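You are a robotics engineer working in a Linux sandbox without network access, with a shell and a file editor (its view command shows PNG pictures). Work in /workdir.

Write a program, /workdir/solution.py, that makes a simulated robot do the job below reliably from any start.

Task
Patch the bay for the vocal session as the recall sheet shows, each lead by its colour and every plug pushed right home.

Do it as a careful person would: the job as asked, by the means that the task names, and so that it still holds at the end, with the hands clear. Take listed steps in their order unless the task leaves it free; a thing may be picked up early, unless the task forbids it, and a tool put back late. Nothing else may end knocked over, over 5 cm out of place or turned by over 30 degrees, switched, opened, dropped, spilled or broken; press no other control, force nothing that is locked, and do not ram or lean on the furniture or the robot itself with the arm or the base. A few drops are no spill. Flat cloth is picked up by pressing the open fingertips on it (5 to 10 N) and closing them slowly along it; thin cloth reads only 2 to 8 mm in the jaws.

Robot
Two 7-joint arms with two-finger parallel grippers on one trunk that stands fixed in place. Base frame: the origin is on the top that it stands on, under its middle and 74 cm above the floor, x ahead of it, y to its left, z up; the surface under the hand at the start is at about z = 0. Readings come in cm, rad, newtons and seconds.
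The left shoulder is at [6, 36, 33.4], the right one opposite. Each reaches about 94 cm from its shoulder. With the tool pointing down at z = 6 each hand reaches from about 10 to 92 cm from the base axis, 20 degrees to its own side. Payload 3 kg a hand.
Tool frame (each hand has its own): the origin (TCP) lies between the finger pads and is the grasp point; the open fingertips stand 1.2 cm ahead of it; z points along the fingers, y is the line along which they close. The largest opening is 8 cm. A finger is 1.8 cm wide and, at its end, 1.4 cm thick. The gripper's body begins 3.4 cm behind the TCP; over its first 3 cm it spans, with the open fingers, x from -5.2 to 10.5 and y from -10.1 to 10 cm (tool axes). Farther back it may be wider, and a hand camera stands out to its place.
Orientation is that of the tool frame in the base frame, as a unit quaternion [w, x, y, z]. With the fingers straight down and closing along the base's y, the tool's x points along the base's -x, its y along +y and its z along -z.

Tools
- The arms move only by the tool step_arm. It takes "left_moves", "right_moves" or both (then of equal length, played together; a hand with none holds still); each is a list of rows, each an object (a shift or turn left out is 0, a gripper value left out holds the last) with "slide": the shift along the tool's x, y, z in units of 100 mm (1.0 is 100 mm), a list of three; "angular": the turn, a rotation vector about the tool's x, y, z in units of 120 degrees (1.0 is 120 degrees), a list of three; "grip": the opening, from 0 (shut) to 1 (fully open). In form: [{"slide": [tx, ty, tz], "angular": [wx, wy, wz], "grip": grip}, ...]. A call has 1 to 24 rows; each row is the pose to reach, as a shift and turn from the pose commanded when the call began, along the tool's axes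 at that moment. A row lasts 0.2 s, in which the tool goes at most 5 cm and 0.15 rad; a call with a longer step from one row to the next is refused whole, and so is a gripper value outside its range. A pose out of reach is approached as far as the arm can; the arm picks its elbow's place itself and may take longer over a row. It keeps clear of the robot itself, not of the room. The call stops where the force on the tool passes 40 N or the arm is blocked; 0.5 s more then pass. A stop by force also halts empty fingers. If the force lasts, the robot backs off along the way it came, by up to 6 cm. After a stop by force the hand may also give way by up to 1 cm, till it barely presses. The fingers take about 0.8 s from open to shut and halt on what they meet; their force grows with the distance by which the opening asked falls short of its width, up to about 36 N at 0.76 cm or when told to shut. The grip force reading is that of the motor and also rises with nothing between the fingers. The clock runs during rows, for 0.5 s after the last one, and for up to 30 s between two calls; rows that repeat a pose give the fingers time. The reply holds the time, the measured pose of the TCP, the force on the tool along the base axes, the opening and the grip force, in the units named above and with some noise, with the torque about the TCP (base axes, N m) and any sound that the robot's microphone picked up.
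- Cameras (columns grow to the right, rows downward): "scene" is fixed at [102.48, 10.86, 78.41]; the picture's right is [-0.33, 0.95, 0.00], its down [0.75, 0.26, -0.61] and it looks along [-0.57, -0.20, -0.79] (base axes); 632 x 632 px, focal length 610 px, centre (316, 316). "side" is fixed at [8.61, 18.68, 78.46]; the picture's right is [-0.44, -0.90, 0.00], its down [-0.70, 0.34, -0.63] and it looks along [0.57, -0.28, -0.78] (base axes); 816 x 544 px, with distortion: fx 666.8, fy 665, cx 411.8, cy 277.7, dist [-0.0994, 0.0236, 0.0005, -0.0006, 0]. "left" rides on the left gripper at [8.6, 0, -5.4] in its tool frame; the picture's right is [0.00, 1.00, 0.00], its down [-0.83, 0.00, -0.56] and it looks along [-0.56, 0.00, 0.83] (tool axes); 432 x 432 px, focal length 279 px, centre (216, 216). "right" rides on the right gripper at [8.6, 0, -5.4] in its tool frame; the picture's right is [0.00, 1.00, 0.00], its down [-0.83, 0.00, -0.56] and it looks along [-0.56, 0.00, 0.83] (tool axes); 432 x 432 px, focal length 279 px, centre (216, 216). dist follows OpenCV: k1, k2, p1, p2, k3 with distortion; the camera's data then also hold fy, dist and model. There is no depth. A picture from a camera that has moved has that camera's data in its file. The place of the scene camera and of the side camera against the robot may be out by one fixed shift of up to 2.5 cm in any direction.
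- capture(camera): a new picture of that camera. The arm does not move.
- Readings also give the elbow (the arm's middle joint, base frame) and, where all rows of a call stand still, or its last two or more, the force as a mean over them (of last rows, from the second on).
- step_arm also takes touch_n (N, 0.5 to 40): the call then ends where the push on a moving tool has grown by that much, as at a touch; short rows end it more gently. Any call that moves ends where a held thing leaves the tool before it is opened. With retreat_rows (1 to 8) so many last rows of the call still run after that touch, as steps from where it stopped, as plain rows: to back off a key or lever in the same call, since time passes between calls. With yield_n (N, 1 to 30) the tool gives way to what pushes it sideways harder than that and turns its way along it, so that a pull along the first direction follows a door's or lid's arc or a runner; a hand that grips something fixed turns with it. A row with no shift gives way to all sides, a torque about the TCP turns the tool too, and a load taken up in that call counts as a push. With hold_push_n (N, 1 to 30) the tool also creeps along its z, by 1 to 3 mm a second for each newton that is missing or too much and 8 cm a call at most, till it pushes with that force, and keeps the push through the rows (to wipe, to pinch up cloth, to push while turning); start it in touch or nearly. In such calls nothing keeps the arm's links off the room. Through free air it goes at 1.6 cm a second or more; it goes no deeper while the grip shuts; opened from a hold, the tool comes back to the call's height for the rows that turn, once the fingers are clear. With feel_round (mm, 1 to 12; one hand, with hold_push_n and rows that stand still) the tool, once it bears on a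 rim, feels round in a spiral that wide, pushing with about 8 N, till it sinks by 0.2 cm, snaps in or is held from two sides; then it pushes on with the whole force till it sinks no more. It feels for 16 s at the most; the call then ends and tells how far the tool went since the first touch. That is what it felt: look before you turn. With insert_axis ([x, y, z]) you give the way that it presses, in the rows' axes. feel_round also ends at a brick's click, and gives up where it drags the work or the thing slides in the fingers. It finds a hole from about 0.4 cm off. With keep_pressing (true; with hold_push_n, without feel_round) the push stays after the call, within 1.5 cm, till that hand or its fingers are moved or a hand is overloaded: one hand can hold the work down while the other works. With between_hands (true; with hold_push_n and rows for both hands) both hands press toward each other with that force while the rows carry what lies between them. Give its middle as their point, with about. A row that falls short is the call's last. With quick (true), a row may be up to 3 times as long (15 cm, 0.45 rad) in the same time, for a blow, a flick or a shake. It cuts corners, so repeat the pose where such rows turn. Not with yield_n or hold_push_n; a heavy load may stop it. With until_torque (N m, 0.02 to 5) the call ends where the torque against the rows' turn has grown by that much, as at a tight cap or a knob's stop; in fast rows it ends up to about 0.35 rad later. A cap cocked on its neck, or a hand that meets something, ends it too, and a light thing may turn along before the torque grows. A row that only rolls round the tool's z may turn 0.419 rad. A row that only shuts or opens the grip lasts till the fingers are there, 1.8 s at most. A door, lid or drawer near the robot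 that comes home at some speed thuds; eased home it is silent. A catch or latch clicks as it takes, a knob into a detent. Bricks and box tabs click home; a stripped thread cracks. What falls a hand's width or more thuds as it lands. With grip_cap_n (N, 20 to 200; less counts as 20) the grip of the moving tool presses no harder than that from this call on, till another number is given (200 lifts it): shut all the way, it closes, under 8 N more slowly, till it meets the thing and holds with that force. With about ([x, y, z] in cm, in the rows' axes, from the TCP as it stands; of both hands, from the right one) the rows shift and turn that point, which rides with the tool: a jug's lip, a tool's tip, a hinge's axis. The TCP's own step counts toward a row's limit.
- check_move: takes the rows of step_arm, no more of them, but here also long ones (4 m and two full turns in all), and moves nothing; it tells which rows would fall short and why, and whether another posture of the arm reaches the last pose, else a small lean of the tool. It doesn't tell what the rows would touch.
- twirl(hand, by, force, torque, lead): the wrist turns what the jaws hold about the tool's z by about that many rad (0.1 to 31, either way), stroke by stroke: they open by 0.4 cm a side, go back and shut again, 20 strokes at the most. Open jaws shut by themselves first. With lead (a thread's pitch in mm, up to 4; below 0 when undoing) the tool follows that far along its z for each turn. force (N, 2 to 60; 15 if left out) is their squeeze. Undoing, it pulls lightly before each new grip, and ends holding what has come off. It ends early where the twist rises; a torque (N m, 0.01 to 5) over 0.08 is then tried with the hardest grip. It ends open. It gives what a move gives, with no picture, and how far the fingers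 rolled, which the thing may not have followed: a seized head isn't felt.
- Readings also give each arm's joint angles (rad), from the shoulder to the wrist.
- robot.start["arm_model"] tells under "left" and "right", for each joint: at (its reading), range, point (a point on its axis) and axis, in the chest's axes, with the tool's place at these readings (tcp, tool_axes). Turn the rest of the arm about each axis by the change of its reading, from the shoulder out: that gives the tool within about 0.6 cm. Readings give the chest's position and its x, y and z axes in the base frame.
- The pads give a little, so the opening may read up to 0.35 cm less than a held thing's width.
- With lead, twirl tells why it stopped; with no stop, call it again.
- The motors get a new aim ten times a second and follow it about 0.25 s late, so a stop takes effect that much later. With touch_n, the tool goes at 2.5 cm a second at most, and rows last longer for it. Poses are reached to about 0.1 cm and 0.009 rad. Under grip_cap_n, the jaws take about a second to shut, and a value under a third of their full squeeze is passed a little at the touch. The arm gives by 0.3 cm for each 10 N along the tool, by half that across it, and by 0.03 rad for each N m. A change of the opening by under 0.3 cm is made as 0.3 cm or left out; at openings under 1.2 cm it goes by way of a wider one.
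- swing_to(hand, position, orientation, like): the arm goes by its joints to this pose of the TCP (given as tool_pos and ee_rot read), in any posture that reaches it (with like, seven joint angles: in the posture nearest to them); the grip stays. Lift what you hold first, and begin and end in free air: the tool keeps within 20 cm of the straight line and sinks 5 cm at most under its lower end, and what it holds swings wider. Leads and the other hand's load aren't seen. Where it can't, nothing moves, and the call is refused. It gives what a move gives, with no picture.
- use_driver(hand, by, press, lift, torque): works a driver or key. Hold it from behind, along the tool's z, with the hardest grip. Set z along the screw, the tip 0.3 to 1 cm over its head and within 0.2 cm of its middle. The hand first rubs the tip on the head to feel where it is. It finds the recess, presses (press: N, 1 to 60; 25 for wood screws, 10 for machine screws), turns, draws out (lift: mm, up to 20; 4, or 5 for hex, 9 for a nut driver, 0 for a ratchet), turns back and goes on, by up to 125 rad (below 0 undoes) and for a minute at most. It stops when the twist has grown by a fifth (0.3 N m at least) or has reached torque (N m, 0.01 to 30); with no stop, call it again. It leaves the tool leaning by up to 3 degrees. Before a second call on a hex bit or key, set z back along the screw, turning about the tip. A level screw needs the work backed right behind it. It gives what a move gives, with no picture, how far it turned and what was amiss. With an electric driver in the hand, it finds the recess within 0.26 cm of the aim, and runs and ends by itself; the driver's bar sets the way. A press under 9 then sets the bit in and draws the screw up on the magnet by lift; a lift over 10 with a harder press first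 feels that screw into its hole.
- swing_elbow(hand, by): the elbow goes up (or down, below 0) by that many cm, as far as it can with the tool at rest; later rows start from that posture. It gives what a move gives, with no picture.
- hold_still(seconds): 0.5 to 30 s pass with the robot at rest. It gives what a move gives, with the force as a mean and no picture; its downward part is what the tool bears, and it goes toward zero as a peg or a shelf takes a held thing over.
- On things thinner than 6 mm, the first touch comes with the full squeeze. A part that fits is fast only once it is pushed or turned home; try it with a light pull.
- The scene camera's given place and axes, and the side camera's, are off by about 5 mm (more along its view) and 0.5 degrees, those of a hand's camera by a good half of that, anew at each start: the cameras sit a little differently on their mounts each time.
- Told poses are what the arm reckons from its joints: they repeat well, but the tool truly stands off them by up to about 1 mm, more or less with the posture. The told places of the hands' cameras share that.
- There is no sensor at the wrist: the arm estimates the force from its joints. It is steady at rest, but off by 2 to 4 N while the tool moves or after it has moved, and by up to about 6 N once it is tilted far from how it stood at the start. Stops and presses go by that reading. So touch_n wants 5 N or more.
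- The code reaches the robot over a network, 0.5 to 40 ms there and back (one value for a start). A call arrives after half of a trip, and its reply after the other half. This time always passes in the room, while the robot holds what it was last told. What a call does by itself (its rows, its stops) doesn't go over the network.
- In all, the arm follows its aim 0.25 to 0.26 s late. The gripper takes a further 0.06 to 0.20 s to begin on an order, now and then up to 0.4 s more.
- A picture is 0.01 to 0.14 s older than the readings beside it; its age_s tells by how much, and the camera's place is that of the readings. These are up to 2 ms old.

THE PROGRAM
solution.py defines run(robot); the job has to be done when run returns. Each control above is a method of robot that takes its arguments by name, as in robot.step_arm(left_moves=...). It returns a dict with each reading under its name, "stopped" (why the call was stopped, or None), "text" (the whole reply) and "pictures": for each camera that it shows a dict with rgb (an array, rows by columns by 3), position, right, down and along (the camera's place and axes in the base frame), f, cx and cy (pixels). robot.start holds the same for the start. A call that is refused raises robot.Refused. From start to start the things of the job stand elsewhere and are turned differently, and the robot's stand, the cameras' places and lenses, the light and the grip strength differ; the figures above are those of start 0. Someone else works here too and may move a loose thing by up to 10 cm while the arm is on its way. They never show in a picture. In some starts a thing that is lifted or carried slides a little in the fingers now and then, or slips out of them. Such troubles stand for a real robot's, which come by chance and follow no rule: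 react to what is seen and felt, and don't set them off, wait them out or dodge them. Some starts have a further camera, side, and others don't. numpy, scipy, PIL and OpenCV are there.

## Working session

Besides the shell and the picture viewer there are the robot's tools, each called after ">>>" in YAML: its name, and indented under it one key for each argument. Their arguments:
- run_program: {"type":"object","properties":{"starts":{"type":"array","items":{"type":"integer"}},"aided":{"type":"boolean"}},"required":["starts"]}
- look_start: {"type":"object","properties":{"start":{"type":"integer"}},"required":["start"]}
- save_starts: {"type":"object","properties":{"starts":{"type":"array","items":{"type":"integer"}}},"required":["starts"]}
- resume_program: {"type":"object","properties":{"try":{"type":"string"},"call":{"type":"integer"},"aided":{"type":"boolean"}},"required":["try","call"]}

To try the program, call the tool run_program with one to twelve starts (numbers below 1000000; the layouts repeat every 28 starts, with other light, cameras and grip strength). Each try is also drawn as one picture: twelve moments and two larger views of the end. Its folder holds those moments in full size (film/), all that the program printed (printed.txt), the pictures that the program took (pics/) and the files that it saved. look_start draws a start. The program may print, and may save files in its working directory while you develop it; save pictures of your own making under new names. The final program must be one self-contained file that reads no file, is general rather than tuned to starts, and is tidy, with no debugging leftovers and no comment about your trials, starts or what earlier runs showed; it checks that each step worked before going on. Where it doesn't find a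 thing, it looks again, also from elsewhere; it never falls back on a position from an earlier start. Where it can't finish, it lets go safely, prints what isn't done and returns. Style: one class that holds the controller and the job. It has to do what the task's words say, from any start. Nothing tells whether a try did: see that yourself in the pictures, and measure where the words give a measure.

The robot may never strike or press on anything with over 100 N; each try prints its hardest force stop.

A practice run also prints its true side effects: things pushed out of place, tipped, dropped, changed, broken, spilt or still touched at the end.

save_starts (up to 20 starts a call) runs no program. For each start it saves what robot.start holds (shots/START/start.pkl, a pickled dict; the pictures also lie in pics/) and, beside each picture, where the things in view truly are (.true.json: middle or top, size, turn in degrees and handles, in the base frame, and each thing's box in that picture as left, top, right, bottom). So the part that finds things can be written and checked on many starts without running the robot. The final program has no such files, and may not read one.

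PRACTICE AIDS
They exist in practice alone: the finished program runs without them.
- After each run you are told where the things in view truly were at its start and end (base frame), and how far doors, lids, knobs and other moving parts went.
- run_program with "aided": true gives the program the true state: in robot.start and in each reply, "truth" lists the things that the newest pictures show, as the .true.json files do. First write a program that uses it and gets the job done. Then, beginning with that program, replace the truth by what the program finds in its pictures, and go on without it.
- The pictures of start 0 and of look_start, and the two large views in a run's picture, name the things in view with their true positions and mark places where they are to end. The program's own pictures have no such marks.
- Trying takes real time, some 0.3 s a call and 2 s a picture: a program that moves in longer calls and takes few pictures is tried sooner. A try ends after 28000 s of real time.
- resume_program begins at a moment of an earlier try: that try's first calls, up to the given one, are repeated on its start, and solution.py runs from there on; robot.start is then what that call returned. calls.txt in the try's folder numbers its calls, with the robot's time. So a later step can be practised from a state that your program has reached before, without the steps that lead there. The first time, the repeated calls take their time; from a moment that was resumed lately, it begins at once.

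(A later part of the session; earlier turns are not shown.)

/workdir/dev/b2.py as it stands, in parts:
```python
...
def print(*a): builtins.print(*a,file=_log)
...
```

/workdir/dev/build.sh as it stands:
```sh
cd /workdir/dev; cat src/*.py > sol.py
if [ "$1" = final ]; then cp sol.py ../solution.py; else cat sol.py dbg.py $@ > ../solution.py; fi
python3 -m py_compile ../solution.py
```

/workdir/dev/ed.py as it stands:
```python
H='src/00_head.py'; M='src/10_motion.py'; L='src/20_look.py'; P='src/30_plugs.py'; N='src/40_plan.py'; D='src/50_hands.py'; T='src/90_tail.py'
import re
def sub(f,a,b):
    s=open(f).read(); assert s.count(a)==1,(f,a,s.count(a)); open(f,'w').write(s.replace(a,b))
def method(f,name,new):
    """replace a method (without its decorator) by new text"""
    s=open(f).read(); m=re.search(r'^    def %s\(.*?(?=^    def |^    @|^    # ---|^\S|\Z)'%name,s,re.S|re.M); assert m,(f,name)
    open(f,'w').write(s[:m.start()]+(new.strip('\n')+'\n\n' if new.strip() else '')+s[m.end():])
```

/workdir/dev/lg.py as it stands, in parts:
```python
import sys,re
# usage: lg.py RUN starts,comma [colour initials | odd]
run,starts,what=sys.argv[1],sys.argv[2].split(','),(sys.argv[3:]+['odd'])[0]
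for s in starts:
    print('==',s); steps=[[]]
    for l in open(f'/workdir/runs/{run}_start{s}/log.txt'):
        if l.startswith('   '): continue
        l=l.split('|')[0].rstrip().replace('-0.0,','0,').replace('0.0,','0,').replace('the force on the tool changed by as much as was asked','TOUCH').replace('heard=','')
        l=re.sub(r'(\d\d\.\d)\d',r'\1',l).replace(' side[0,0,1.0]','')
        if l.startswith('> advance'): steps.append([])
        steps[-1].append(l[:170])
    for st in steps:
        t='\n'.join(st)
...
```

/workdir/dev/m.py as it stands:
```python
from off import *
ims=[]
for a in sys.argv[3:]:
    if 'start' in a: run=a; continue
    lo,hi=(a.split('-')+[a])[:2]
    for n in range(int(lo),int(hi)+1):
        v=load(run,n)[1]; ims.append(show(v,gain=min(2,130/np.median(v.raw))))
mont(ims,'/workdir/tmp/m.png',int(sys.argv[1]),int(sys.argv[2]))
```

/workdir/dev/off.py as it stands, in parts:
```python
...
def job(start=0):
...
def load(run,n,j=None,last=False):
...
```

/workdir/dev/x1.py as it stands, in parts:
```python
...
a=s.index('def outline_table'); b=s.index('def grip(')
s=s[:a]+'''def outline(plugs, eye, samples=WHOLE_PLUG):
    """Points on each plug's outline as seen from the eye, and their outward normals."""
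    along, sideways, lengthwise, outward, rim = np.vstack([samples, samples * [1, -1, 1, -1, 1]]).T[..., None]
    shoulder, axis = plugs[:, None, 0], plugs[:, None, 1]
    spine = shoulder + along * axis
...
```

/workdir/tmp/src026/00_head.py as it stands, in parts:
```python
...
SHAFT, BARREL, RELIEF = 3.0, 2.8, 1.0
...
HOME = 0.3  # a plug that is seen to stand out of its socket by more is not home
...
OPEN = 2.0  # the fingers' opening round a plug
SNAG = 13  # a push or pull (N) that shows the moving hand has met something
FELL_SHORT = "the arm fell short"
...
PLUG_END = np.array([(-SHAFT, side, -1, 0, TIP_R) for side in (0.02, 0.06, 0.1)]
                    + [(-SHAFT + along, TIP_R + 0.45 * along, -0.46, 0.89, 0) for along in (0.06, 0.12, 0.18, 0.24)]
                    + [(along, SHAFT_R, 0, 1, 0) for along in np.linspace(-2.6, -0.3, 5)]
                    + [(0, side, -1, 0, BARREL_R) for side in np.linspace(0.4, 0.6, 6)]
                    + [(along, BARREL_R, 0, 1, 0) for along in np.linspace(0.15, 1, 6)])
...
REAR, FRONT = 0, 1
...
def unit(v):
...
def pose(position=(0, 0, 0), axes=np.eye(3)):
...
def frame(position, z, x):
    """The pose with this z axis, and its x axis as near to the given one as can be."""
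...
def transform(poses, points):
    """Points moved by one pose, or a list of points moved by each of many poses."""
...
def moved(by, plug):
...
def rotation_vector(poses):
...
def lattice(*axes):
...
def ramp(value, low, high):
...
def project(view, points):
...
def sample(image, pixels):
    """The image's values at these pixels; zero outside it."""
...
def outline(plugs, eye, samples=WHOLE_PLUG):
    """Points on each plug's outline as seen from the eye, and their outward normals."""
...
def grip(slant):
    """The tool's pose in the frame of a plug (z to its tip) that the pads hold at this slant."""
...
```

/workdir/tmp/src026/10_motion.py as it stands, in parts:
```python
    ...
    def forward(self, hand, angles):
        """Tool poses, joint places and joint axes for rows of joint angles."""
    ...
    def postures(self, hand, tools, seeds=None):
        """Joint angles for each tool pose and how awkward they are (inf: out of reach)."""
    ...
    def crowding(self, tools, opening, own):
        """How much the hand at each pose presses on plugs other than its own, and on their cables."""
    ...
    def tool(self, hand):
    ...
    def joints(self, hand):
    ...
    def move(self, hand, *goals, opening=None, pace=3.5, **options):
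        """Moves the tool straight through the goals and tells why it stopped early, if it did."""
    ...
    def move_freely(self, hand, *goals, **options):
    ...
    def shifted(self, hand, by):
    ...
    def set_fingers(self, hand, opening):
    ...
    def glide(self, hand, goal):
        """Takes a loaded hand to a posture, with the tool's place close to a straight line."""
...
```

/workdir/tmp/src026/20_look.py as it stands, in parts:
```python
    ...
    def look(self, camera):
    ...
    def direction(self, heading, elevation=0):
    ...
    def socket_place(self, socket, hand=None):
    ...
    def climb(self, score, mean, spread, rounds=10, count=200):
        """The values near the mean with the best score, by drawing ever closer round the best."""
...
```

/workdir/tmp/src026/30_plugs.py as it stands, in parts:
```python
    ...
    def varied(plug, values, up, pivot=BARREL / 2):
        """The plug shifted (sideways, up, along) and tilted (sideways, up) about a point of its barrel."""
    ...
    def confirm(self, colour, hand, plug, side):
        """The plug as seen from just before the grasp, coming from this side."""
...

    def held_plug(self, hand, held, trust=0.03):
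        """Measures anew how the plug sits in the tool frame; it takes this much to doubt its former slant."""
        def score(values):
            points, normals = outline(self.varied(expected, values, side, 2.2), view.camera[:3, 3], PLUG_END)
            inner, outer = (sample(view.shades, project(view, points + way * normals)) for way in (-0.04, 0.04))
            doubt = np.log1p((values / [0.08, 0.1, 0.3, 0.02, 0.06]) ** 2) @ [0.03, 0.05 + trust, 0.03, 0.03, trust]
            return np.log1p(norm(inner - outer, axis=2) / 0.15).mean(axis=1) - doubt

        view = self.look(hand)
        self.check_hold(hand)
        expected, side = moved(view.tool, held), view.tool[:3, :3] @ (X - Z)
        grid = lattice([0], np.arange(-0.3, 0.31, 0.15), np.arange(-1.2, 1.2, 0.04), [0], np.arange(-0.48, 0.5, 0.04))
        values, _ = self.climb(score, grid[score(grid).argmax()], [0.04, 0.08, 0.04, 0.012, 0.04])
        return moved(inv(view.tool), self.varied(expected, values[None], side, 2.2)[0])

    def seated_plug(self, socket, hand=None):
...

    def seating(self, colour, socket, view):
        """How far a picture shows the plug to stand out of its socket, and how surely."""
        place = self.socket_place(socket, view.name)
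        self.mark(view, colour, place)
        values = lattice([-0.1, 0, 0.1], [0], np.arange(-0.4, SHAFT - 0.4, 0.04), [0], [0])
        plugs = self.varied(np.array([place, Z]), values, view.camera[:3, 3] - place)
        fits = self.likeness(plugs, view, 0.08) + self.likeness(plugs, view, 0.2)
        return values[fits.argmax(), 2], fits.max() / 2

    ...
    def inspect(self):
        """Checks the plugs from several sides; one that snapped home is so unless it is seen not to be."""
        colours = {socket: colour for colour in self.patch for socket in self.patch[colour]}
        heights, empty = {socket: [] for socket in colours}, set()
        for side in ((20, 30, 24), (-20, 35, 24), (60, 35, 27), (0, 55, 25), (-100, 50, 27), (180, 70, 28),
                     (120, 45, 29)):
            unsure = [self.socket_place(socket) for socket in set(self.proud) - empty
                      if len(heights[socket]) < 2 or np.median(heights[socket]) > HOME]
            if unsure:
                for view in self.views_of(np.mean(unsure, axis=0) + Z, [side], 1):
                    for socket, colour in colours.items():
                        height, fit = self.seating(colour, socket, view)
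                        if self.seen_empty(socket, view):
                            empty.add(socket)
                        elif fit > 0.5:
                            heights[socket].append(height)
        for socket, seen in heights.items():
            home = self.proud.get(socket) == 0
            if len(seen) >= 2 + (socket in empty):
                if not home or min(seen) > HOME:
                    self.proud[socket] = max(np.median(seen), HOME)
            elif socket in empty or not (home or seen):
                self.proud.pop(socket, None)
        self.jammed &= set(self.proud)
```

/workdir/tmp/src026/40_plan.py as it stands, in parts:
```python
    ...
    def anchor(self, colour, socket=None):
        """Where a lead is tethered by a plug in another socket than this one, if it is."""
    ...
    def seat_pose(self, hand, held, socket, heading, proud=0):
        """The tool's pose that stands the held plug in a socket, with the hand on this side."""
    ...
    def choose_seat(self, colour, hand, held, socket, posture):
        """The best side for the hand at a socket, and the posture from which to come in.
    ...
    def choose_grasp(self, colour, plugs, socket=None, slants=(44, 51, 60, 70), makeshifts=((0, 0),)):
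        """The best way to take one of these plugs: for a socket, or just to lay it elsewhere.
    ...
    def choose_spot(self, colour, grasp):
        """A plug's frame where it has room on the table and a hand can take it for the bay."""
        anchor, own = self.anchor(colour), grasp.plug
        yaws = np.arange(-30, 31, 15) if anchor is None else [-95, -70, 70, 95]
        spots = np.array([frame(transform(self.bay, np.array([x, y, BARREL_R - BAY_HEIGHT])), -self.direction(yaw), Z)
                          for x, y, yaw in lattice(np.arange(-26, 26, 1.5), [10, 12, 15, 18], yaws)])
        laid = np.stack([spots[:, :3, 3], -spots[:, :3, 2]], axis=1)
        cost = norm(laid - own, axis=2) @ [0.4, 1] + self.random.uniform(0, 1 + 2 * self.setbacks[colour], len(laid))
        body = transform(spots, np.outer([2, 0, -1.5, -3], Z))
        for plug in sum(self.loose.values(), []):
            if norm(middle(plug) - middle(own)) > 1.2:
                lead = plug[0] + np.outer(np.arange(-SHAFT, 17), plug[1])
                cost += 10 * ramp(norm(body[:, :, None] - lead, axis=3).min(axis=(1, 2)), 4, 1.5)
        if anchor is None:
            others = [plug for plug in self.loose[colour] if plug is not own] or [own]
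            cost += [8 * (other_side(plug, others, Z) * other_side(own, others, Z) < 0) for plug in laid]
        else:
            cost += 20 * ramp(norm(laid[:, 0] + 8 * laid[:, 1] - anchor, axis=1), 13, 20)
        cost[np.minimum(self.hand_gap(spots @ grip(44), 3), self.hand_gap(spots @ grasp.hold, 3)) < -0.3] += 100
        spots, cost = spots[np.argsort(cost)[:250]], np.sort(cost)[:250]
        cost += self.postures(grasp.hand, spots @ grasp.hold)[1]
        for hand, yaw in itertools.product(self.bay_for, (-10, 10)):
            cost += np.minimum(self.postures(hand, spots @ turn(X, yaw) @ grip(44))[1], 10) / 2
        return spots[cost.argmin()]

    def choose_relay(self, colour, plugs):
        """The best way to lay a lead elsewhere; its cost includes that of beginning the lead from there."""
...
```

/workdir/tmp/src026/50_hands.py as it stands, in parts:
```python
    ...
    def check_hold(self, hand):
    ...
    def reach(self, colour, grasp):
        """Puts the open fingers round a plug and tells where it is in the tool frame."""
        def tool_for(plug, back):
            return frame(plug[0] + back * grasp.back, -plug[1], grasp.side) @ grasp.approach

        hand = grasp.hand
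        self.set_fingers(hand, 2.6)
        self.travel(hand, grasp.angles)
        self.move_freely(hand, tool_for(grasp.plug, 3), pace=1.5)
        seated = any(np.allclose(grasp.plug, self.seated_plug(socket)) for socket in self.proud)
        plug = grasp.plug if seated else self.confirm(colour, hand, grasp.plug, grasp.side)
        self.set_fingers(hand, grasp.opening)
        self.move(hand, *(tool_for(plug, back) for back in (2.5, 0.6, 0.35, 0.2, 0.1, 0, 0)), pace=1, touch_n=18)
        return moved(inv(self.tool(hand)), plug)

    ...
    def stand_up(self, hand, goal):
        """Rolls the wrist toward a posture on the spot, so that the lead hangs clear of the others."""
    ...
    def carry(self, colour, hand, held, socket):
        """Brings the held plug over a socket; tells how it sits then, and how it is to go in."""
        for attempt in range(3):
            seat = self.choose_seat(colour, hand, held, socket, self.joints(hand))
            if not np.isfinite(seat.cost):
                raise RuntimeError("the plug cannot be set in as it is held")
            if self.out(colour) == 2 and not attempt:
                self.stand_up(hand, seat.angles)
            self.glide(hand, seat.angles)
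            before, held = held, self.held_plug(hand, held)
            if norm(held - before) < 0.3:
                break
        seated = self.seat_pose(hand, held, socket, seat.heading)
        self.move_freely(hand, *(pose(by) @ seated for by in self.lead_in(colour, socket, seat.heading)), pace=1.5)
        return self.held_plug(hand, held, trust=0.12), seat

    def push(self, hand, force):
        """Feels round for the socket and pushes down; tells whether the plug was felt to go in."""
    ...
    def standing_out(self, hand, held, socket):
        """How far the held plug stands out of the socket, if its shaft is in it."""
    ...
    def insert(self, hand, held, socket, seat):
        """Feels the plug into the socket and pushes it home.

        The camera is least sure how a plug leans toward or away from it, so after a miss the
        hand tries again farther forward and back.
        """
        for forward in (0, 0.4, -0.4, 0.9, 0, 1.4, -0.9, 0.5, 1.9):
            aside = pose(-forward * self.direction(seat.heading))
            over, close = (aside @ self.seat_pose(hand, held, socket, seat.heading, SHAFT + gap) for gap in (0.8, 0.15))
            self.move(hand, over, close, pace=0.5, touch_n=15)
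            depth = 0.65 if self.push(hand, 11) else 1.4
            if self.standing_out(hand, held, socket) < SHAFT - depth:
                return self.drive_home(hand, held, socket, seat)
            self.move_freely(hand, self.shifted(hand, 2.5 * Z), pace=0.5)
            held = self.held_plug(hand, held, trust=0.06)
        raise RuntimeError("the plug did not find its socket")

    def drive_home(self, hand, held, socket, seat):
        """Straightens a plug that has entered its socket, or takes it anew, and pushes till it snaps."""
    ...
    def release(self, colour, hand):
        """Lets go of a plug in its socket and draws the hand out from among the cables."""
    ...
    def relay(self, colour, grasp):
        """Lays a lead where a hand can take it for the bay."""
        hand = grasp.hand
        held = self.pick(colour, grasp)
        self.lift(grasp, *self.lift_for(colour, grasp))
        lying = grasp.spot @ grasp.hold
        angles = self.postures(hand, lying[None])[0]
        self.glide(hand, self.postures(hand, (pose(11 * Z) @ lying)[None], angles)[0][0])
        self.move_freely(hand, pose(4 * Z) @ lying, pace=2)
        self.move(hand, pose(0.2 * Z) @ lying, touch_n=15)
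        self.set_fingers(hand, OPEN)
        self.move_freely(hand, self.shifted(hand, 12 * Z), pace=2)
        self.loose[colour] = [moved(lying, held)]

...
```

```bash
cd /workdir/dev; cat > e1.py <<'E'
from ed import *
method(P,'held_plug','''
    def held_plug(self, hand, held, trust=0.022):
        """Measures anew how the plug sits in the tool frame; it takes this much to doubt its former slant.

        The plug's outline has an edge on it and none just inside it, unlike the clutter behind.
        """
        def score(values):
            points, normals = outline(self.varied(expected, values, side, 2.2), view.camera[:3, 3], PLUG_END)
            shades = np.array([sample(view.shades, project(view, points + way * normals))
                               for way in (0.04, -0.04, -0.14, -0.22)])
            on, inside = np.log1p(norm(shades[::2] - shades[1::2], axis=3) / 0.15).mean(axis=2)
            doubt = np.log1p((values / [0.08, 0.1, 0.3, 0.02, 0.06]) ** 2) @ [0.03, 0.05 + trust, 0.03, 0.03, trust]
            return on - inside - doubt

        view = self.look(hand)
        self.check_hold(hand)
        expected, side = moved(view.tool, held), view.tool[:3, :3] @ (X - Z)
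        grid = lattice([0], np.arange(-0.3, 0.31, 0.15), np.arange(-1.2, 1.2, 0.04), [0], np.arange(-0.48, 0.5, 0.04))
        values, _ = self.climb(score, grid[score(grid).argmax()], [0.04, 0.08, 0.04, 0.012, 0.04])
        return moved(inv(view.tool), self.varied(expected, values[None], side, 2.2)[0])
''')
sub(D,'trust=0.12','trust=0.1'); sub(D,'trust=0.06','trust=0.05')
sub(P,'''            elif socket in empty or not (home or seen):
''','''            elif socket in empty:
''')
sub(P,'''    def seating(self''','''    def socket_of(self, plug):
        return next((socket for socket in self.proud if np.allclose(plug, self.seated_plug(socket))), None)

    def seating(self''')
sub(D,'''        seated = any(np.allclose(grasp.plug, self.seated_plug(socket)) for socket in self.proud)
        plug = grasp.plug if seated else self.confirm(colour, hand, grasp.plug, grasp.side)
''','''        plug = grasp.plug if self.socket_of(grasp.plug) else self.confirm(colour, hand, grasp.plug, grasp.side)
''')
E
python3 e1.py; python3 lg.py 026 9 g | grep -v look_at | head -40; python3 lg.py 026 17 p | grep -v look_at | head -40
```

```text
== 9
> advance green #377 v64
< find ([[53.3,-7.31,0.69],[0.15,0.99,0.0]],[[57.2,-7.85,0.69],[0.15,0.99,-0.0]]) TRUE 57.2,-7.3,0.7/90 53.3,-6.8,0.7/90
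< choose_relay G(r s90 c18/0 at[53.3,-7.3,0.7]) [[-0.26,-0.97,-0.0],[53.0,-6.07,0.8]]
< choose_with_room G(l s44 c18/0 at[53.3,-7.3,0.7])
< reach G(l s44 c18/0 at[53.3,-7.3,0.7]) (1, 3)
< held v67 p44(0.99,-0.00,2.25) -> p45(1.04,-0.02,2.24) TRUE 47.8,-8.8,6.0/8 53.5,-6.9,16.6/1
< held v68 p45(1.04,-0.02,2.24) -> p46(1.04,-0.02,2.23) TRUE 49.3,-14.1,3.1/24 53.6,-18.9,9.8/1
< carry S(h0 c1)
 * #407 st l (53.5,-17.9,8.39) F2 w1.25 sank (-0.02,0.02,-0.71)
 * #409 st l (53.5,-18.0,7.21) F1 w1.25 sank (-0.07,-0.02,-1.18) snap
> advance green #411 v69
< find ([[49.5,-13.6,2.56],[-0.32,-0.47,0.82]]) TRUE 49.4,-13.8,2.9/35 53.5,-18.9,5.4/1
< reach G(r s44 c17/0 at[49.5,-13.7,2.6] side[-0.2,0.9,0.4]) (0, 0)
< held v72 p44(1.00,-0.00,2.19) -> p45(0.98,0.01,2.18) TRUE 66.1,-19.2,21.7/0 53.6,-18.9,5.4/1
< held v73 p45(0.98,0.01,2.18) -> p46(1.01,0.03,2.14) TRUE 62.9,-23.0,9.8/3 53.6,-18.9,5.4/1
< carry S(h-40 c23 staged)
 * #440 st r (63.4,-22.5,9.25) F8 w1.30 sank (0.01,-0.05,-0.90)
 * #442 st r (63.5,-22.5,9.09) F13 w1.30  (0.09,-0.03,-0.16)
 * #446 st r (63.2,-22.9,7.04) F8 w1.33 sank (-0.13,-0.16,-1.43)
 * #450 st r (63.4,-22.7,7.47) F6 w1.30 sank (0.03,-0.06,-0.17)
 * #454 st r (63.4,-22.6,7.64) F3 w1.30 sank (0.04,-0.04,-0.07)
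 * #458 st r (63.4,-22.6,7.82) F6 w1.30 sank (0.01,-0.02,0.00)
!  insert failed: the plug would not go home
> recover  #458 v74
< inspect v80 1:0.31 2:0.00 3:0.00 4:0.00 5:0.00 8:0.00 A:0.00 B:0.00 C:0.00 D:0.00 F:0.00 G:0.00 TRUE off: g0.5 r0.1
> advance green #485 v81
> reseat green #485 v81
< reach G(r s28 c3/2 at[62.9,-23.1,5.6] side[1.0,0.3,0.0])
 * #493 st r (63.6,-23.0,7.96) F4 w1.30 sank (0.03,-0.07,-0.05)
 * #495 st r (63.6,-23.0,7.94) F4 w1.30 sank (0.03,-0.06,-0.03)
 * #499 st r (63.6,-23.0,7.89) F8 w1.30 sank (0.01,-0.05,-0.01)
 * #503 st r (63.5,-23.1,7.83) F5 w1.30 sank (-0.01,-0.04,-0.04)
 * #507 st r (63.6,-23.0,7.74) F8 w1.30 sank (0.00,-0.02,-0.07)
 * #511 st r (63.6,-23.1,7.80) F5 w1.30 sank (-0.02,-0.05,-0.02)
!  reseat failed: the plug would not go home
> recover  #511 v81
< inspect v87 2:0.00 3:0.00 4:0.00 5:0.00 8:0.00 A:0.00 B:0.00 C:0.00 D:0.00 F:0.00 G:0.00 TRUE off: g0.5 r0.1
> advance green #538 v88
< find () TRUE 62.9,-23.1,5.9/1 53.6,-18.9,5.4/1
== 17
> advance purple #183 v35
< find ([[29.4,-15.3,0.69],[0.32,0.95,0.0]],[[25.6,-14.0,0.69],[0.33,0.94,0.0]]) TRUE 29.5,-15.0,0.7/90 25.7,-13.7,0.7/90
< reach G(l s44 c9/0 at[25.6,-14.0,0.7]) (1, 1)
< held v38 p44(1.02,0.00,2.19) -> p46(1.07,0.01,2.15) TRUE 52.8,-10.8,4.8/3 59.8,-6.9,16.6/1
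< held v39 p46(1.07,0.01,2.15) -> p46(1.06,0.02,2.15) TRUE 54.8,-13.7,2.9/33 59.7,-18.9,9.7/2
< carry S(h0 c4)
 * #213 st l (59.7,-17.9,8.39) F3 w1.25 sank (-0.02,0.01,-0.77)
 * #215 st l (59.7,-18.0,7.24) F1 w1.25 sank (-0.05,-0.03,-1.16) snap
> advance purple #217 v40
< find ([[54.9,-13.0,2.42],[-0.24,-0.58,0.78]]) TRUE 54.9,-13.3,2.7/39 59.7,-18.9,5.4/0
< reach G(l s44 c6/0 at[54.9,-13.0,2.4] side[-0.2,0.8,0.6]) (0, 3)
< held v43 p44(1.05,-0.00,2.20) -> p44(1.03,0.01,2.18) TRUE 51.0,-18.8,21.6/1 59.7,-18.9,5.4/0
< held v44 p44(1.03,0.01,2.18) -> p43(1.00,0.01,2.19) TRUE 53.5,-23.1,9.7/1 59.7,-18.9,5.4/0
< carry S(h30 c4)
 * #243 st l (53.1,-22.4,8.50) F3 w1.28 sank (-0.04,0.02,-0.73)
 * #245 st l (53.0,-22.3,8.38) F2 w1.28 sank (-0.09,0.05,-0.10)
 * #249 st l (53.2,-22.5,7.82) F3 w1.30 sank (0.02,-0.07,-0.66)
 * #253 st l (53.1,-22.4,7.64) F2 w1.30 sank (-0.02,-0.03,-0.07)
 * #257 st l (53.1,-22.5,7.68) F2 w1.30 sank (-0.03,-0.04,-0.02)
 * #261 st l (53.2,-22.4,7.69) F2 w1.30 sank (0.00,-0.01,-0.04)
!  insert failed: the plug would not go home
> recover  #261 v45
< inspect v47 2:0.00 3:0.00 4:0.30 A:0.00 B:0.00 C:0.00 TRUE off: p0.5
> advance purple #276 v48
> reseat purple #276 v48
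< reach G(l s28 c3/0 at[53.5,-23.1,5.5] side[-0.9,0.5,0.0])
 * #284 st l (53.0,-22.7,7.84) F3 w1.25 sank (0.04,0.00,0.00)
 * #286 st l (52.9,-22.7,7.76) F3 w1.25 sank (-0.09,0.05,-0.06)
 * #290 st l (52.9,-22.7,7.89) F2 w1.25 sank (0.02,0.01,0.00)
 * #294 st l (53.0,-22.7,7.75) F2 w1.30 sank (0.02,-0.01,0.01)
 * #298 st l (53.0,-22.7,7.73) F4 w1.30 sank (0.04,-0.02,-0.01)
 * #302 st l (52.9,-22.7,7.64) F2 w1.30 sank (-0.01,-0.01,-0.05)
!  reseat failed: the plug would not go home
> recover  #302 v48
< inspect v50 2:0.00 3:0.00 4:0.30 A:0.00 B:0.00 C:0.00 TRUE off: p0.4
> advance purple #317 v51
> replug purple #317 v51
< reach G(l s44 c10/2 at[53.5,-23.1,5.5] side[-0.5,0.9,0.0]) (0, 3)
< held v51 p44(1.00,-0.00,2.33) -> p44(1.02,0.03,2.37) TRUE 51.0,-18.6,21.5/1 59.8,-18.9,5.4/0
```

```bash
cd /workdir/dev; python3 m.py 3 520 026_start17 44-46 && cp ../tmp/m.png ../tmp/a.png; python3 m.py 3 520 026_start9 73 77 78; python3 -c "
import cv2,numpy as np
cv2.imwrite('/workdir/tmp/m.png',np.vstack([cv2.imread('/workdir/tmp/a.png'),cv2.imread('/workdir/tmp/m.png')]))"
```

```text
(no output)
```

View /workdir/tmp/m.png

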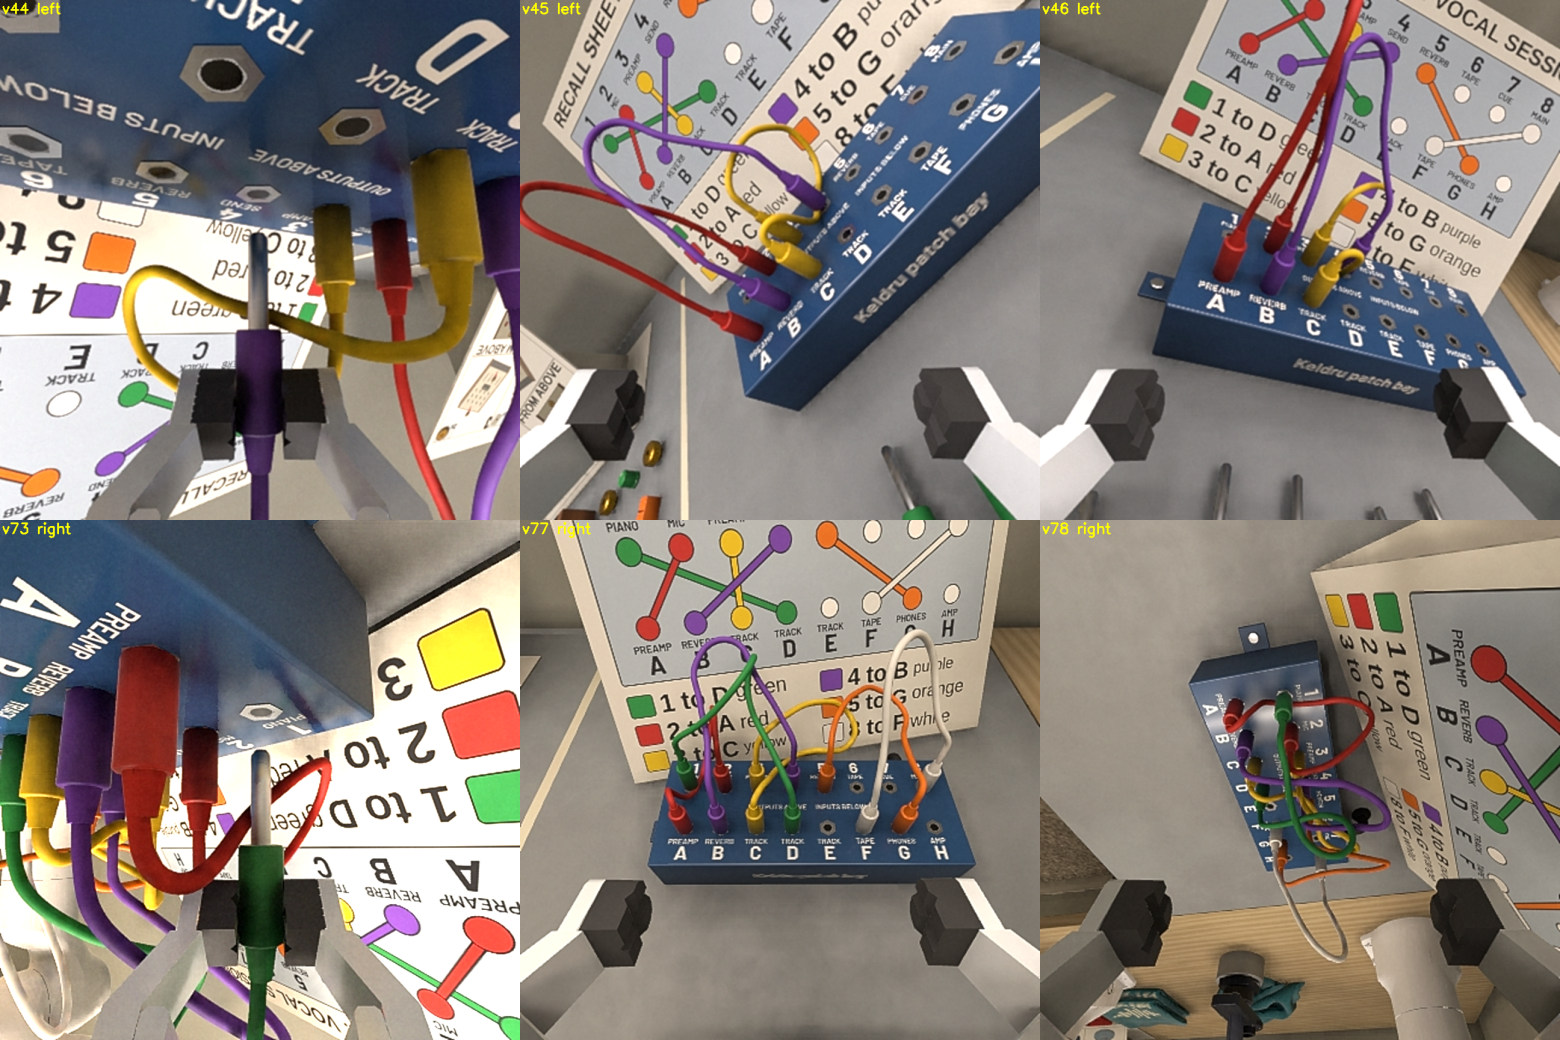

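```bash
cd /workdir/dev; cat > e2.py <<'E'
from ed import *
method(N,'lead_in','''
    def lead_in(self, colour, socket, heading):
        """The way to just over a socket, as shifts from where the tool ends up.

        A free lead comes in low from the front, so that its other plug ends up leaning on
        the bay. A tethered plug comes straight down on the hand's side and then nudges other
        cables aside with its barrel; any that met its shaft would be caught under its shoulder.
        """
        front, side, over = self.direction(0), self.direction(heading), (SHAFT + 1.1) * Z
        if self.anchor(colour, socket) is None:
            return [12 * front + 11 * Z, 10 * front + over, over]
        beside = self.socket_place(socket) + 2.6 * side
        aside = side * (2.6 if all(norm(self.socket_place(other) - beside) > 1.5 for other in self.proud) else 1.5)
        return [aside + (16 if socket[0] == REAR else 8) * Z, aside + over, over]
''')
method(D,'pick','''
    def pick(self, colour, grasp):
        """Takes a plug, loose or in a socket, by its barrel and tells how it sits in the tool frame."""
        held = self.reach(colour, grasp)
        if norm(transform(grasp.approach, held[0])) > 0.6:
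            raise RuntimeError("the fingers met something on the way to the plug")
        self.set_fingers(grasp.hand, 0)
        self.proud.pop(self.socket_of(grasp.plug), None)
        self.check_hold(grasp.hand)
        self.loose[colour] = []
        return np.array([held[0] * [1, 0, 1], unit(held[1] * [1, 0, 1])])
''')
method(D,'lift','''
    def lift(self, colour, grasp, socket=None):
        """Lifts a plug on its way to a socket or the table; a free lead has to come clear of the bay altogether."""
        hand, front, over_bay = grasp.hand, self.direction(0), self.over_bay(grasp.plug)
        if self.out(colour) == 2:
            height, ahead = (31, 22) if over_bay else (7.5, 14)
        else:
            height, ahead = (7.5, 12) if socket is None else (9, 7) if socket[0] == FRONT else (18.5, -9)
        _, y, z = transform(inv(self.bay), self.aim[hand][:3, 3])
        top = max(height, 18) if over_bay else height
        way = [self.shifted(hand, (up - z) * Z + max(out - y, 0) * front)
               for up, out in ((top, y), (top, min(ahead, 7)), (height, ahead))]
        self.move_freely(hand, self.shifted(hand, 4 * Z if over_bay else 5 * Z + 1.5 * front * (y < 9)), pace=2)
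        for aside in (3, -6, 3):
            if self.move(hand, *way, pace=2, touch_n=SNAG + 3) in (None, FELL_SHORT):
                return self.check_hold(hand)
        raise RuntimeError("the hand or the lead is caught")
''')
E
grep -n "caught" /workdir/runs/02*/log.txt | head; python3 lg.py 026 26 p | grep -v look_at | sed -n 8,60p
```

```text
/workdir/runs/026_start26/log.txt:889:!  replug failed: the hand or the lead is caught
/workdir/runs/026_start26/log.txt:2849:!  replug failed: the hand or the lead is caught
/workdir/runs/026_start9/log.txt:1904:!  replug failed: the hand or the lead is caught
< find ([[33.7,-11.6,0.69],[0.29,0.96,0.0]],[[30.4,-10.9,0.69],[0.23,0.97,0.0]]) TRUE 33.9,-11.2,0.7/90 30.7,-10.6,0.7/90
< reach G(l s44 c11/1 at[30.5,-11.0,0.7]) (1, 1)
< held v38 p44(1.00,0.00,2.18) -> p45(1.01,-0.02,2.15) TRUE 63.2,-7.6,12.1/20 59.7,-6.9,16.6/1
< held v39 p45(1.01,-0.02,2.15) -> p45(1.02,-0.02,2.12) TRUE 62.2,-16.5,6.6/44 59.7,-18.9,9.8/1
< carry S(h0 c5)
 * #225 st l (59.6,-18.0,8.39) F3 w1.28 sank (-0.02,0.00,-0.74)
 * #227 st l (59.6,-18.1,7.22) F2 w1.28 sank (0.04,-0.08,-1.18) snap
> advance purple #229 v40
< find ([[64.2,-13.9,4.85],[-0.59,-0.67,0.45]]) TRUE 64.1,-14.2,4.9/64 59.7,-18.9,5.4/0
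< reach G(l s51 c23/7 at[64.2,-13.9,4.8] side[0.1,0.5,0.9]) (0, 3)
< confirm v42 moved [[0.78,1.02,-0.67],[0.01,-0.01,0.0]]
< held v43 p51(1.17,-0.00,2.06) -> p73(2.02,0.06,1.67) TRUE 51.5,-17.4,21.1/25 59.7,-18.9,5.4/1
!  carry failed: the plug cannot be set in as it is held
> recover  #251 v44
< inspect v50 2:0.00 3:0.00 A:0.00 B:0.00 C:0.00 TRUE off:
> advance purple #281 v51
< find ([[52.0,-8.73,1.61],[0.09,-0.86,0.5]]) TRUE 52.0,-9.1,1.8/61 59.7,-18.9,5.4/1
< reach G(l s44 c7/0 at[52.0,-8.7,1.6] side[0,0.5,0.9]) (0, 3)
!  advance failed: no plug is in the fingers
> recover  #298 v54
< inspect v60 2:0.00 3:0.00 A:0.00 B:0.00 C:0.00 TRUE off:
> advance purple #325 v61
< find ([[51.6,-9.09,1.05],[0.11,-0.96,0.24]]) TRUE 51.6,-9.2,1.1/76 59.7,-18.9,5.4/0
< choose_relay G(r s70 c12/5 at[51.6,-9.1,1.0] side[-0.3,0.2,0.9]) [[1.0,0.09,-0.0],[74.0,-6.01,0.69]]
> relay purple #332 v63
< reach G(r s70 c12/5 at[51.6,-9.1,1.0] side[-0.3,0.2,0.9])
 * #345 sw r (70.5,-7.57,10.9) F17 w1.25 FORCE at 41 N
!  relay failed: stopped (right hand): the force on the tool passed its limit at 41 N (the readings are from after the stop); t
> recover  #345 v64
 * #346 st r (70.5,-7.55,10.9) F17 w1.25
 * #347 st r (70.5,-7.49,5.22) F12 w1.25
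 * #350 st r (70.1,-7.92,12.2) F8 w1.83 TOUCH
> unhook  #350 v64
< inspect v70 2:0.00 3:0.00 A:0.00 B:0.00 C:0.00 TRUE off:
> advance purple #377 v71
< find () TRUE 71.7,-17.4,1.7/111 59.8,-18.9,5.4/1
> survey  #394 v76
< find ([[71.5,-17.7,1.77],[0.27,0.9,-0.35]]) TRUE 71.7,-17.4,1.7/111 59.8,-18.9,5.4/1
> replug purple #405 v79
< reach G(r s44 c17/5 at[59.8,-18.9,5.2] side[1.0,0.1,0.0]) (1, 1)
 * #412 st r (60.4,-18.8,11.3) F2 w1.30  pop
 * #413 st r (60.4,-18.7,20.6) F4 w1.30 TOUCH
!  replug failed: the hand or the lead is caught
> recover  #413 v79
 * #414 st r (60.5,-9.53,22.9) F2 w1.30  pop, pop
 * #417 st r (60.6,-9.10,8.19) F4 w1.30 TOUCH
< inspect v82 3:0.00 C:0.00 TRUE off:
> advance purple #986 v184
< find ([[61.1,-10.6,0.69],[1.0,0.02,0.0]]) TRUE 61.6,-10.7,0.7/90 61.7,1.9,0.7/82
< choose_relay G(l s70 c68/0 at[61.2,-10.7,0.7]) [[-0.26,-0.97,-0.0],[53.0,-11.0,0.69]]
> relay purple #1003 v189
< reach G(l s70 c68/0 at[61.2,-10.7,0.7])
> advance purple #1020 v190
```

```bash
cd /workdir/dev; python3 - <<'E'
s=open('e2.py').read()
s=s[:s.index("method(D,'lift'")]+'''
method(D,'lift',\'\'\'
    def lift(self, colour, grasp, socket=None):
        """Lifts a plug on its way to a socket or the table; a free lead has to come clear of the bay altogether."""
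        hand, front, over_bay = grasp.hand, self.direction(0), self.over_bay(grasp.plug)
        if self.out(colour) == 2:
            height, ahead = (31, 22) if over_bay else (7.5, 14)
        else:
            height, ahead = (7.5, 12) if socket is None else (9, 7) if socket[0] == FRONT else (18.5, -9)
        _, y, z = transform(inv(self.bay), self.aim[hand][:3, 3])
        top = max(height, 18) if over_bay else height
        way = [self.shifted(hand, (up - z) * Z + max(out - y, 0) * front)
               for up, out in ((top, y), (top, min(ahead, 7)), (height, ahead))]
        if z < 8:
            self.move_freely(hand, self.shifted(hand, 4 * Z if over_bay else 5 * Z + 1.5 * front * (y < 9)), pace=2)
        for heading in (0, 90, -90, 0):
            if self.move(hand, *way, pace=2, touch_n=SNAG + 2) in (None, FELL_SHORT):
                return self.check_hold(hand)
            self.check_hold(hand)
            self.move(hand, self.shifted(hand, 5 * self.direction(heading) - 3 * Z), pace=1, touch_n=SNAG)
        raise RuntimeError("the hand or the lead is caught")
\'\'\')
method(D,'lift_for','')
method(D,'carry',\'\'\'
    def carry(self, colour, hand, held, socket):
        """Brings the held plug over a socket; tells how it sits then, and how it is to go in if it can."""
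        for attempt in range(3):
            seat = self.choose_seat(colour, hand, held, socket, self.joints(hand))
            if not np.isfinite(seat.cost):
                return held, None
            if self.out(colour) == 2 and not attempt:
                self.stand_up(hand, seat.angles)
            self.glide(hand, seat.angles)
            before, held = held, self.held_plug(hand, held)
            if norm(held - before) < 0.3:
                break
        seated = self.seat_pose(hand, held, socket, seat.heading)
        self.move_freely(hand, *(pose(by) @ seated for by in self.lead_in(colour, socket, seat.heading)), pace=1.5)
        return self.held_plug(hand, held, trust=0.1), seat
\'\'\')
sub(D,\'\'\'        """Feels the plug into the socket and pushes it home.
\'\'\',\'\'\'        """Feels the plug into the socket and pushes it home; tells whether it found the socket.
\'\'\')
sub(D,\'\'\'                return self.drive_home(hand, held, socket, seat)
\'\'\',\'\'\'                self.drive_home(hand, held, socket, seat)
                return True
\'\'\')
sub(D,\'\'\'        raise RuntimeError("the plug did not find its socket")
\'\'\',\'\'\'        return False
\'\'\')
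sub(D,\'\'\'            if attempt == 5:
                raise\'\'\',\'\'\'            if attempt == 5:
                self.jammed |= {socket} if proud < 0.8 else set()
                raise\'\'\')
method(D,'relay',\'\'\'
    def lay(self, colour, grasp):
        """Lays the held plug on the spot chosen for it."""
        hand, lying = grasp.hand, grasp.spot @ grasp.hold
        self.lift(colour, grasp)
        angles = self.postures(hand, lying[None])[0]
        self.glide(hand, self.postures(hand, (pose(11 * Z) @ lying)[None], angles)[0][0])
        self.move_freely(hand, pose(4 * Z) @ lying, pace=2)
        self.move(hand, pose(0.2 * Z) @ lying, touch_n=15)
        self.set_fingers(hand, OPEN)
        self.loose[colour] = [moved(grasp.spot, [0 * Z, -Z])]
        self.move_freely(hand, self.shifted(hand, 12 * Z), pace=2, touch_n=SNAG)

    def relay(self, colour, grasp):
        """Lays a lead where a hand can take it for the bay."""
        self.pick(colour, grasp)
        self.lay(colour, grasp)
\'\'\')
method(T,'plug_in',\'\'\'
    def plug_in(self, colour, grasp):
        """Takes a plug and puts it home; if it comes to sit badly in the fingers, it is laid down instead."""
        hand, held = grasp.hand, self.pick(colour, grasp)
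        self.lift(colour, grasp, grasp.socket)
        held, seat = self.carry(colour, hand, held, grasp.socket)
        if seat and self.insert(hand, held, grasp.socket, seat):
            return self.release(colour, hand)
        grasp.plug, grasp.hold = moved(self.tool(hand), held), inv(frame(held[0], -held[1], X - Z))
        grasp.spot = self.choose_spot(colour, grasp)
        self.lay(colour, grasp)
        raise RuntimeError("the plug could not be set in as it was held")
\'\'\')
method(T,'replug',\'\'\'
    def replug(self, colour, socket, target):
        """Draws a plug out and high up and sets it in the target socket, so that its lead falls differently."""
        self.jammed.discard(socket)
        plug, proud = self.seated_plug(socket), self.proud.pop(socket)
        grasp = self.choose_grasp(colour, [plug], target) if target else self.choose_relay(colour, [plug])
        self.proud[socket] = proud
        if grasp is None:
            raise RuntimeError("no hand can draw its plug out")
        (self.plug_in if target else self.relay)(colour, grasp)
\'\'\')
sub(T,'self.replug(colour, socket) if','self.replug(colour, socket, socket) if')
sub(T,\'\'\'        return self.replug(colour, other)
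\'\'\',\'\'\'        self.detours[colour, self.replug] += 1
        return self.replug(colour, other, (None, other, socket)[self.detours[colour, self.replug] % 3])
\'\'\')
sub(N,\'\'\'            cost += 20 * ramp(norm(laid[:, 0] + 8 * laid[:, 1] - anchor, axis=1), 13, 20)
\'\'\',\'\'\'            cost += np.interp(norm(laid[:, 0] + 8 * laid[:, 1] - anchor, axis=1), [13, 17, 30], [0, 12, 300])
\'\'\')
'''
open('e2.py','w').write(s)
E
python3 e2.py && sh build.sh && cat > q8.py <<'E'
from off import *
j=job(26); vars(j).update(pickle.load(open('/workdir/runs/026_start26/s332.pkl','rb')))
print(j.loose)
for sb in (0,2):
    j.setbacks['purple']=sb
    g=j.choose_relay('purple',j.loose['purple']); print(g.hand,g.cost,g.spot[:3,2:].T)
E
python3 q8.py
```

```text
{'red': [], 'orange': [array([[45.23, -6.72,  0.69],
       [ 0.07,  1.  ,  0.  ]]), array([[49.18, -6.99,  0.69],
       [ 0.08,  1.  ,  0.  ]])], 'yellow': [], 'green': [array([[ 56.87, -10.76,   0.69],
       [ -0.  ,   1.  ,   0.  ]]), array([[ 52.88, -10.8 ,   0.69],
       [ -0.  ,   1.  ,   0.  ]])], 'purple': [array([[51.61, -9.09,  1.05],
       [ 0.11, -0.96,  0.24]])], 'white': [array([[62.53, -3.25,  0.69],
       [ 0.11,  0.99,  0.  ]]), array([[66.53, -3.68,  0.69],
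       [ 0.12,  0.99,  0.  ]])]}
right 11.605946033106383 [[ 1.    0.09 -0.  ]
 [74.01 -6.01  0.69]]
right 13.019843088938778 [[ 1.    0.09 -0.  ]
 [74.01 -6.01  0.69]]
```

```bash
cd /workdir/dev; grep -E "#(33[6-9]|34[0-9]|35[0-4]) " ../runs/026_start26/log.txt | cut -c1-150; python3 m.py 4 400 026_start26 61-64
```

```text
   #338 st r (50.83,-10.68,5.08) F3 w2.00   | t639 [1.2, 0.5, -0.5, 2.3, 1.3, 0.2, 0.9]
   #339 st r (51.51,-10.71,2.30) F3 w2.00   | t641 [1.1, 0.6, -0.4, 2.3, 1.4, 0.2, 0.8]
   #340 st r (51.56,-10.71,2.34) F5 w1.28   | t642 [1.1, 0.6, -0.4, 2.3, 1.4, 0.2, 0.7]
   #341 st r (51.54,-10.69,7.18) F2 w1.28   | t644 [1.2, 0.5, -0.5, 2.4, 1.2, 0.2, 1.0]
   #342 st r (51.60,-9.08,12.52) F1 w1.28   | t647 [1.4, 0.4, -0.8, 2.4, 0.9, 0.3, 1.2]
   #343 sw r (58.42,-8.09,12.56) F2 w1.25   | t649 [0.7, 0.4, -0.2, 2.2, 0.1, 0.4, 0.1]
   #344 sw r (65.25,-7.19,12.40) F1 w1.25   | t652 [0.3, 0.6, 0.2, 1.9, -0.3, 0.5, -1.1]
 * #345 sw r (70.53,-7.57,10.93) F17 w1.25 FORCE at 41 N   | t654 [0.1, 0.7, 0.3, 1.8, -0.7, 0.5, -2.1]
> recover  #345 v64
 * #346 st r (70.54,-7.55,10.96) F17 w1.25   | t655 [0.1, 0.7, 0.3, 1.8, -0.7, 0.5, -2.1]
 * #347 st r (70.57,-7.49,5.22) F12 w1.25   | t658 [0.2, 0.8, 0.3, 1.7, -0.8, 0.4, -2.1]
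   #348 st r (70.38,-7.73,5.27) F6 w1.86   | t660 [0.2, 0.8, 0.3, 1.7, -0.8, 0.4, -2.0]
   #349 st r (69.87,-7.32,9.96) F5 w1.86   | t663 [0.1, 0.7, 0.3, 1.8, -0.8, 0.5, -2.1]
 * #350 st r (70.18,-7.92,12.20) F8 w1.83 the force on the tool changed by as much as was asked  | t665 [0.1, 0.7, 0.4, 1.8, -0.7, 0.5, -2.1]
> unhook  #350 v64
   #351 st r (70.23,-7.75,10.86) F5 w1.83   | t666 [0.1, 0.7, 0.3, 1.8, -0.7, 0.5, -2.1]
   #352 st r (73.29,-7.95,10.98) F1 w3.02   | t668 [0.1, 0.8, 0.4, 1.7, -0.7, 0.5, -2.2]
   #353 st r (77.09,-8.21,26.25) F1 w3.02   | t674 [0.0, 0.6, 0.5, 1.5, -0.5, 0.8, -2.4]
   #354 sw r (56.93,2.66,19.07) F2 w3.02   | t677 [0.6, 0.7, 0.2, 1.5, -0.6, 1.5, -1.6]
```

View /workdir/tmp/m.png

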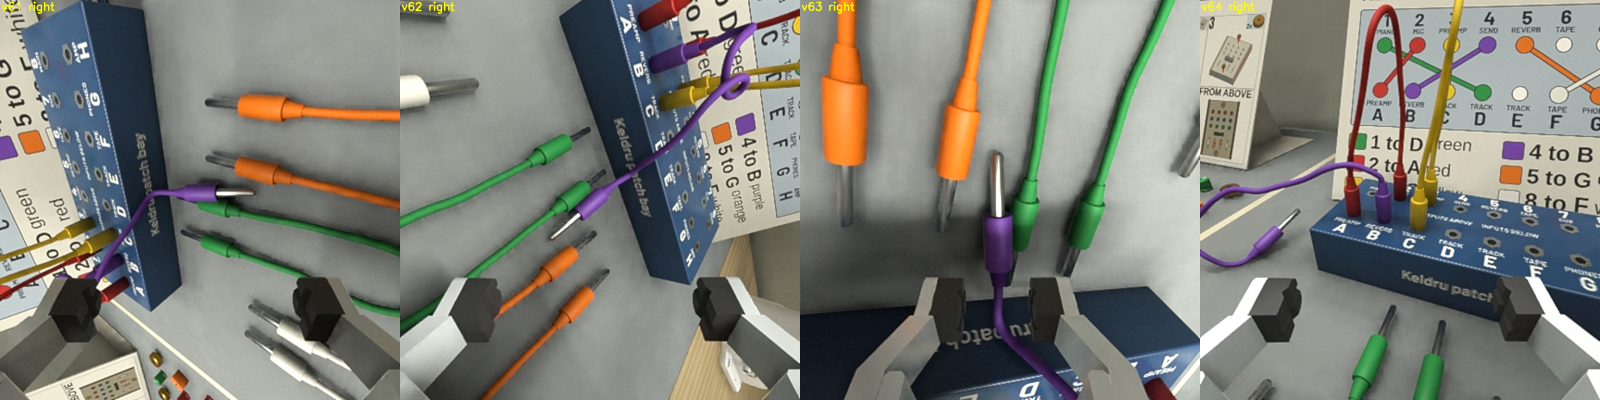

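```bash
cd /workdir/dev; cat > e3.py <<'E'
from ed import *
sub(N,'''        """A plug's frame where it has room on the table and a hand can take it for the bay."""''','''        """A plug's frame where it has room on the table and a hand can take it, and the posture to lay it there."""''')
sub(N,'''        cost += self.postures(grasp.hand, spots @ grasp.hold)[1]
''','''        angles, awkward = self.postures(grasp.hand, spots @ grasp.hold, None if anchor is None else grasp.angles)
        cost += awkward + self.crowding(spots @ grasp.hold, OPEN, own) + self.crowding(spots @ grip(44), OPEN, own) / 2
        if anchor is not None:  # a long turn would wind the cable round the fingers
            turned = rotation_vector(inv(self.forward(grasp.hand, grasp.angles[None])[0]) @ spots @ grasp.hold)
            cost += 60 * ramp(norm(turned, axis=1), 2, 3)
''')
sub(N,'''        return spots[cost.argmin()]
''','''        return spots[cost.argmin()], angles[cost.argmin()]
''')
sub(N,'grasp.spot = self.choose_spot(colour, grasp)','grasp.spot, grasp.end_angles = self.choose_spot(colour, grasp)')
sub(N,'[13, 17, 30], [0, 12, 300]','[13, 19, 30], [0, 17, 300]')
sub(T,'''        grasp.spot = self.choose_spot(colour, grasp)
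''','''        grasp.angles = self.joints(hand)
        grasp.spot, grasp.end_angles = self.choose_spot(colour, grasp)
''')
sub(D,'''        angles = self.postures(hand, lying[None])[0]
        self.glide(hand, self.postures(hand, (pose(11 * Z) @ lying)[None], angles)[0][0])
''','''        self.glide(hand, self.postures(hand, (pose(11 * Z) @ lying)[None], grasp.end_angles)[0][0])
''')
sub(T,'''        held = self.pick(colour, grasp)
        self.push(grasp.hand, 30)
''','''        held = self.pick(colour, grasp)
        self.proud[socket] = max(self.standing_out(grasp.hand, held, socket), HOME)
        self.push(grasp.hand, 30)
''')
E
python3 e3.py && sh build.sh && python3 q8.py; python3 m.py 4 400 026_start23 75-77 86
```

```text
{'red': [], 'orange': [array([[45.23, -6.72,  0.69],
       [ 0.07,  1.  ,  0.  ]]), array([[49.18, -6.99,  0.69],
       [ 0.08,  1.  ,  0.  ]])], 'yellow': [], 'green': [array([[ 56.87, -10.76,   0.69],
       [ -0.  ,   1.  ,   0.  ]]), array([[ 52.88, -10.8 ,   0.69],
       [ -0.  ,   1.  ,   0.  ]])], 'purple': [array([[51.61, -9.09,  1.05],
       [ 0.11, -0.96,  0.24]])], 'white': [array([[62.53, -3.25,  0.69],
       [ 0.11,  0.99,  0.  ]]), array([[66.53, -3.68,  0.69],
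       [ 0.12,  0.99,  0.  ]])]}
right 11.605946033106383 [[ -1.     0.09  -0.  ]
 [ 63.51 -11.01   0.69]]
right 13.019843088938778 [[ -1.     0.09  -0.  ]
 [ 63.51 -11.01   0.69]]
```

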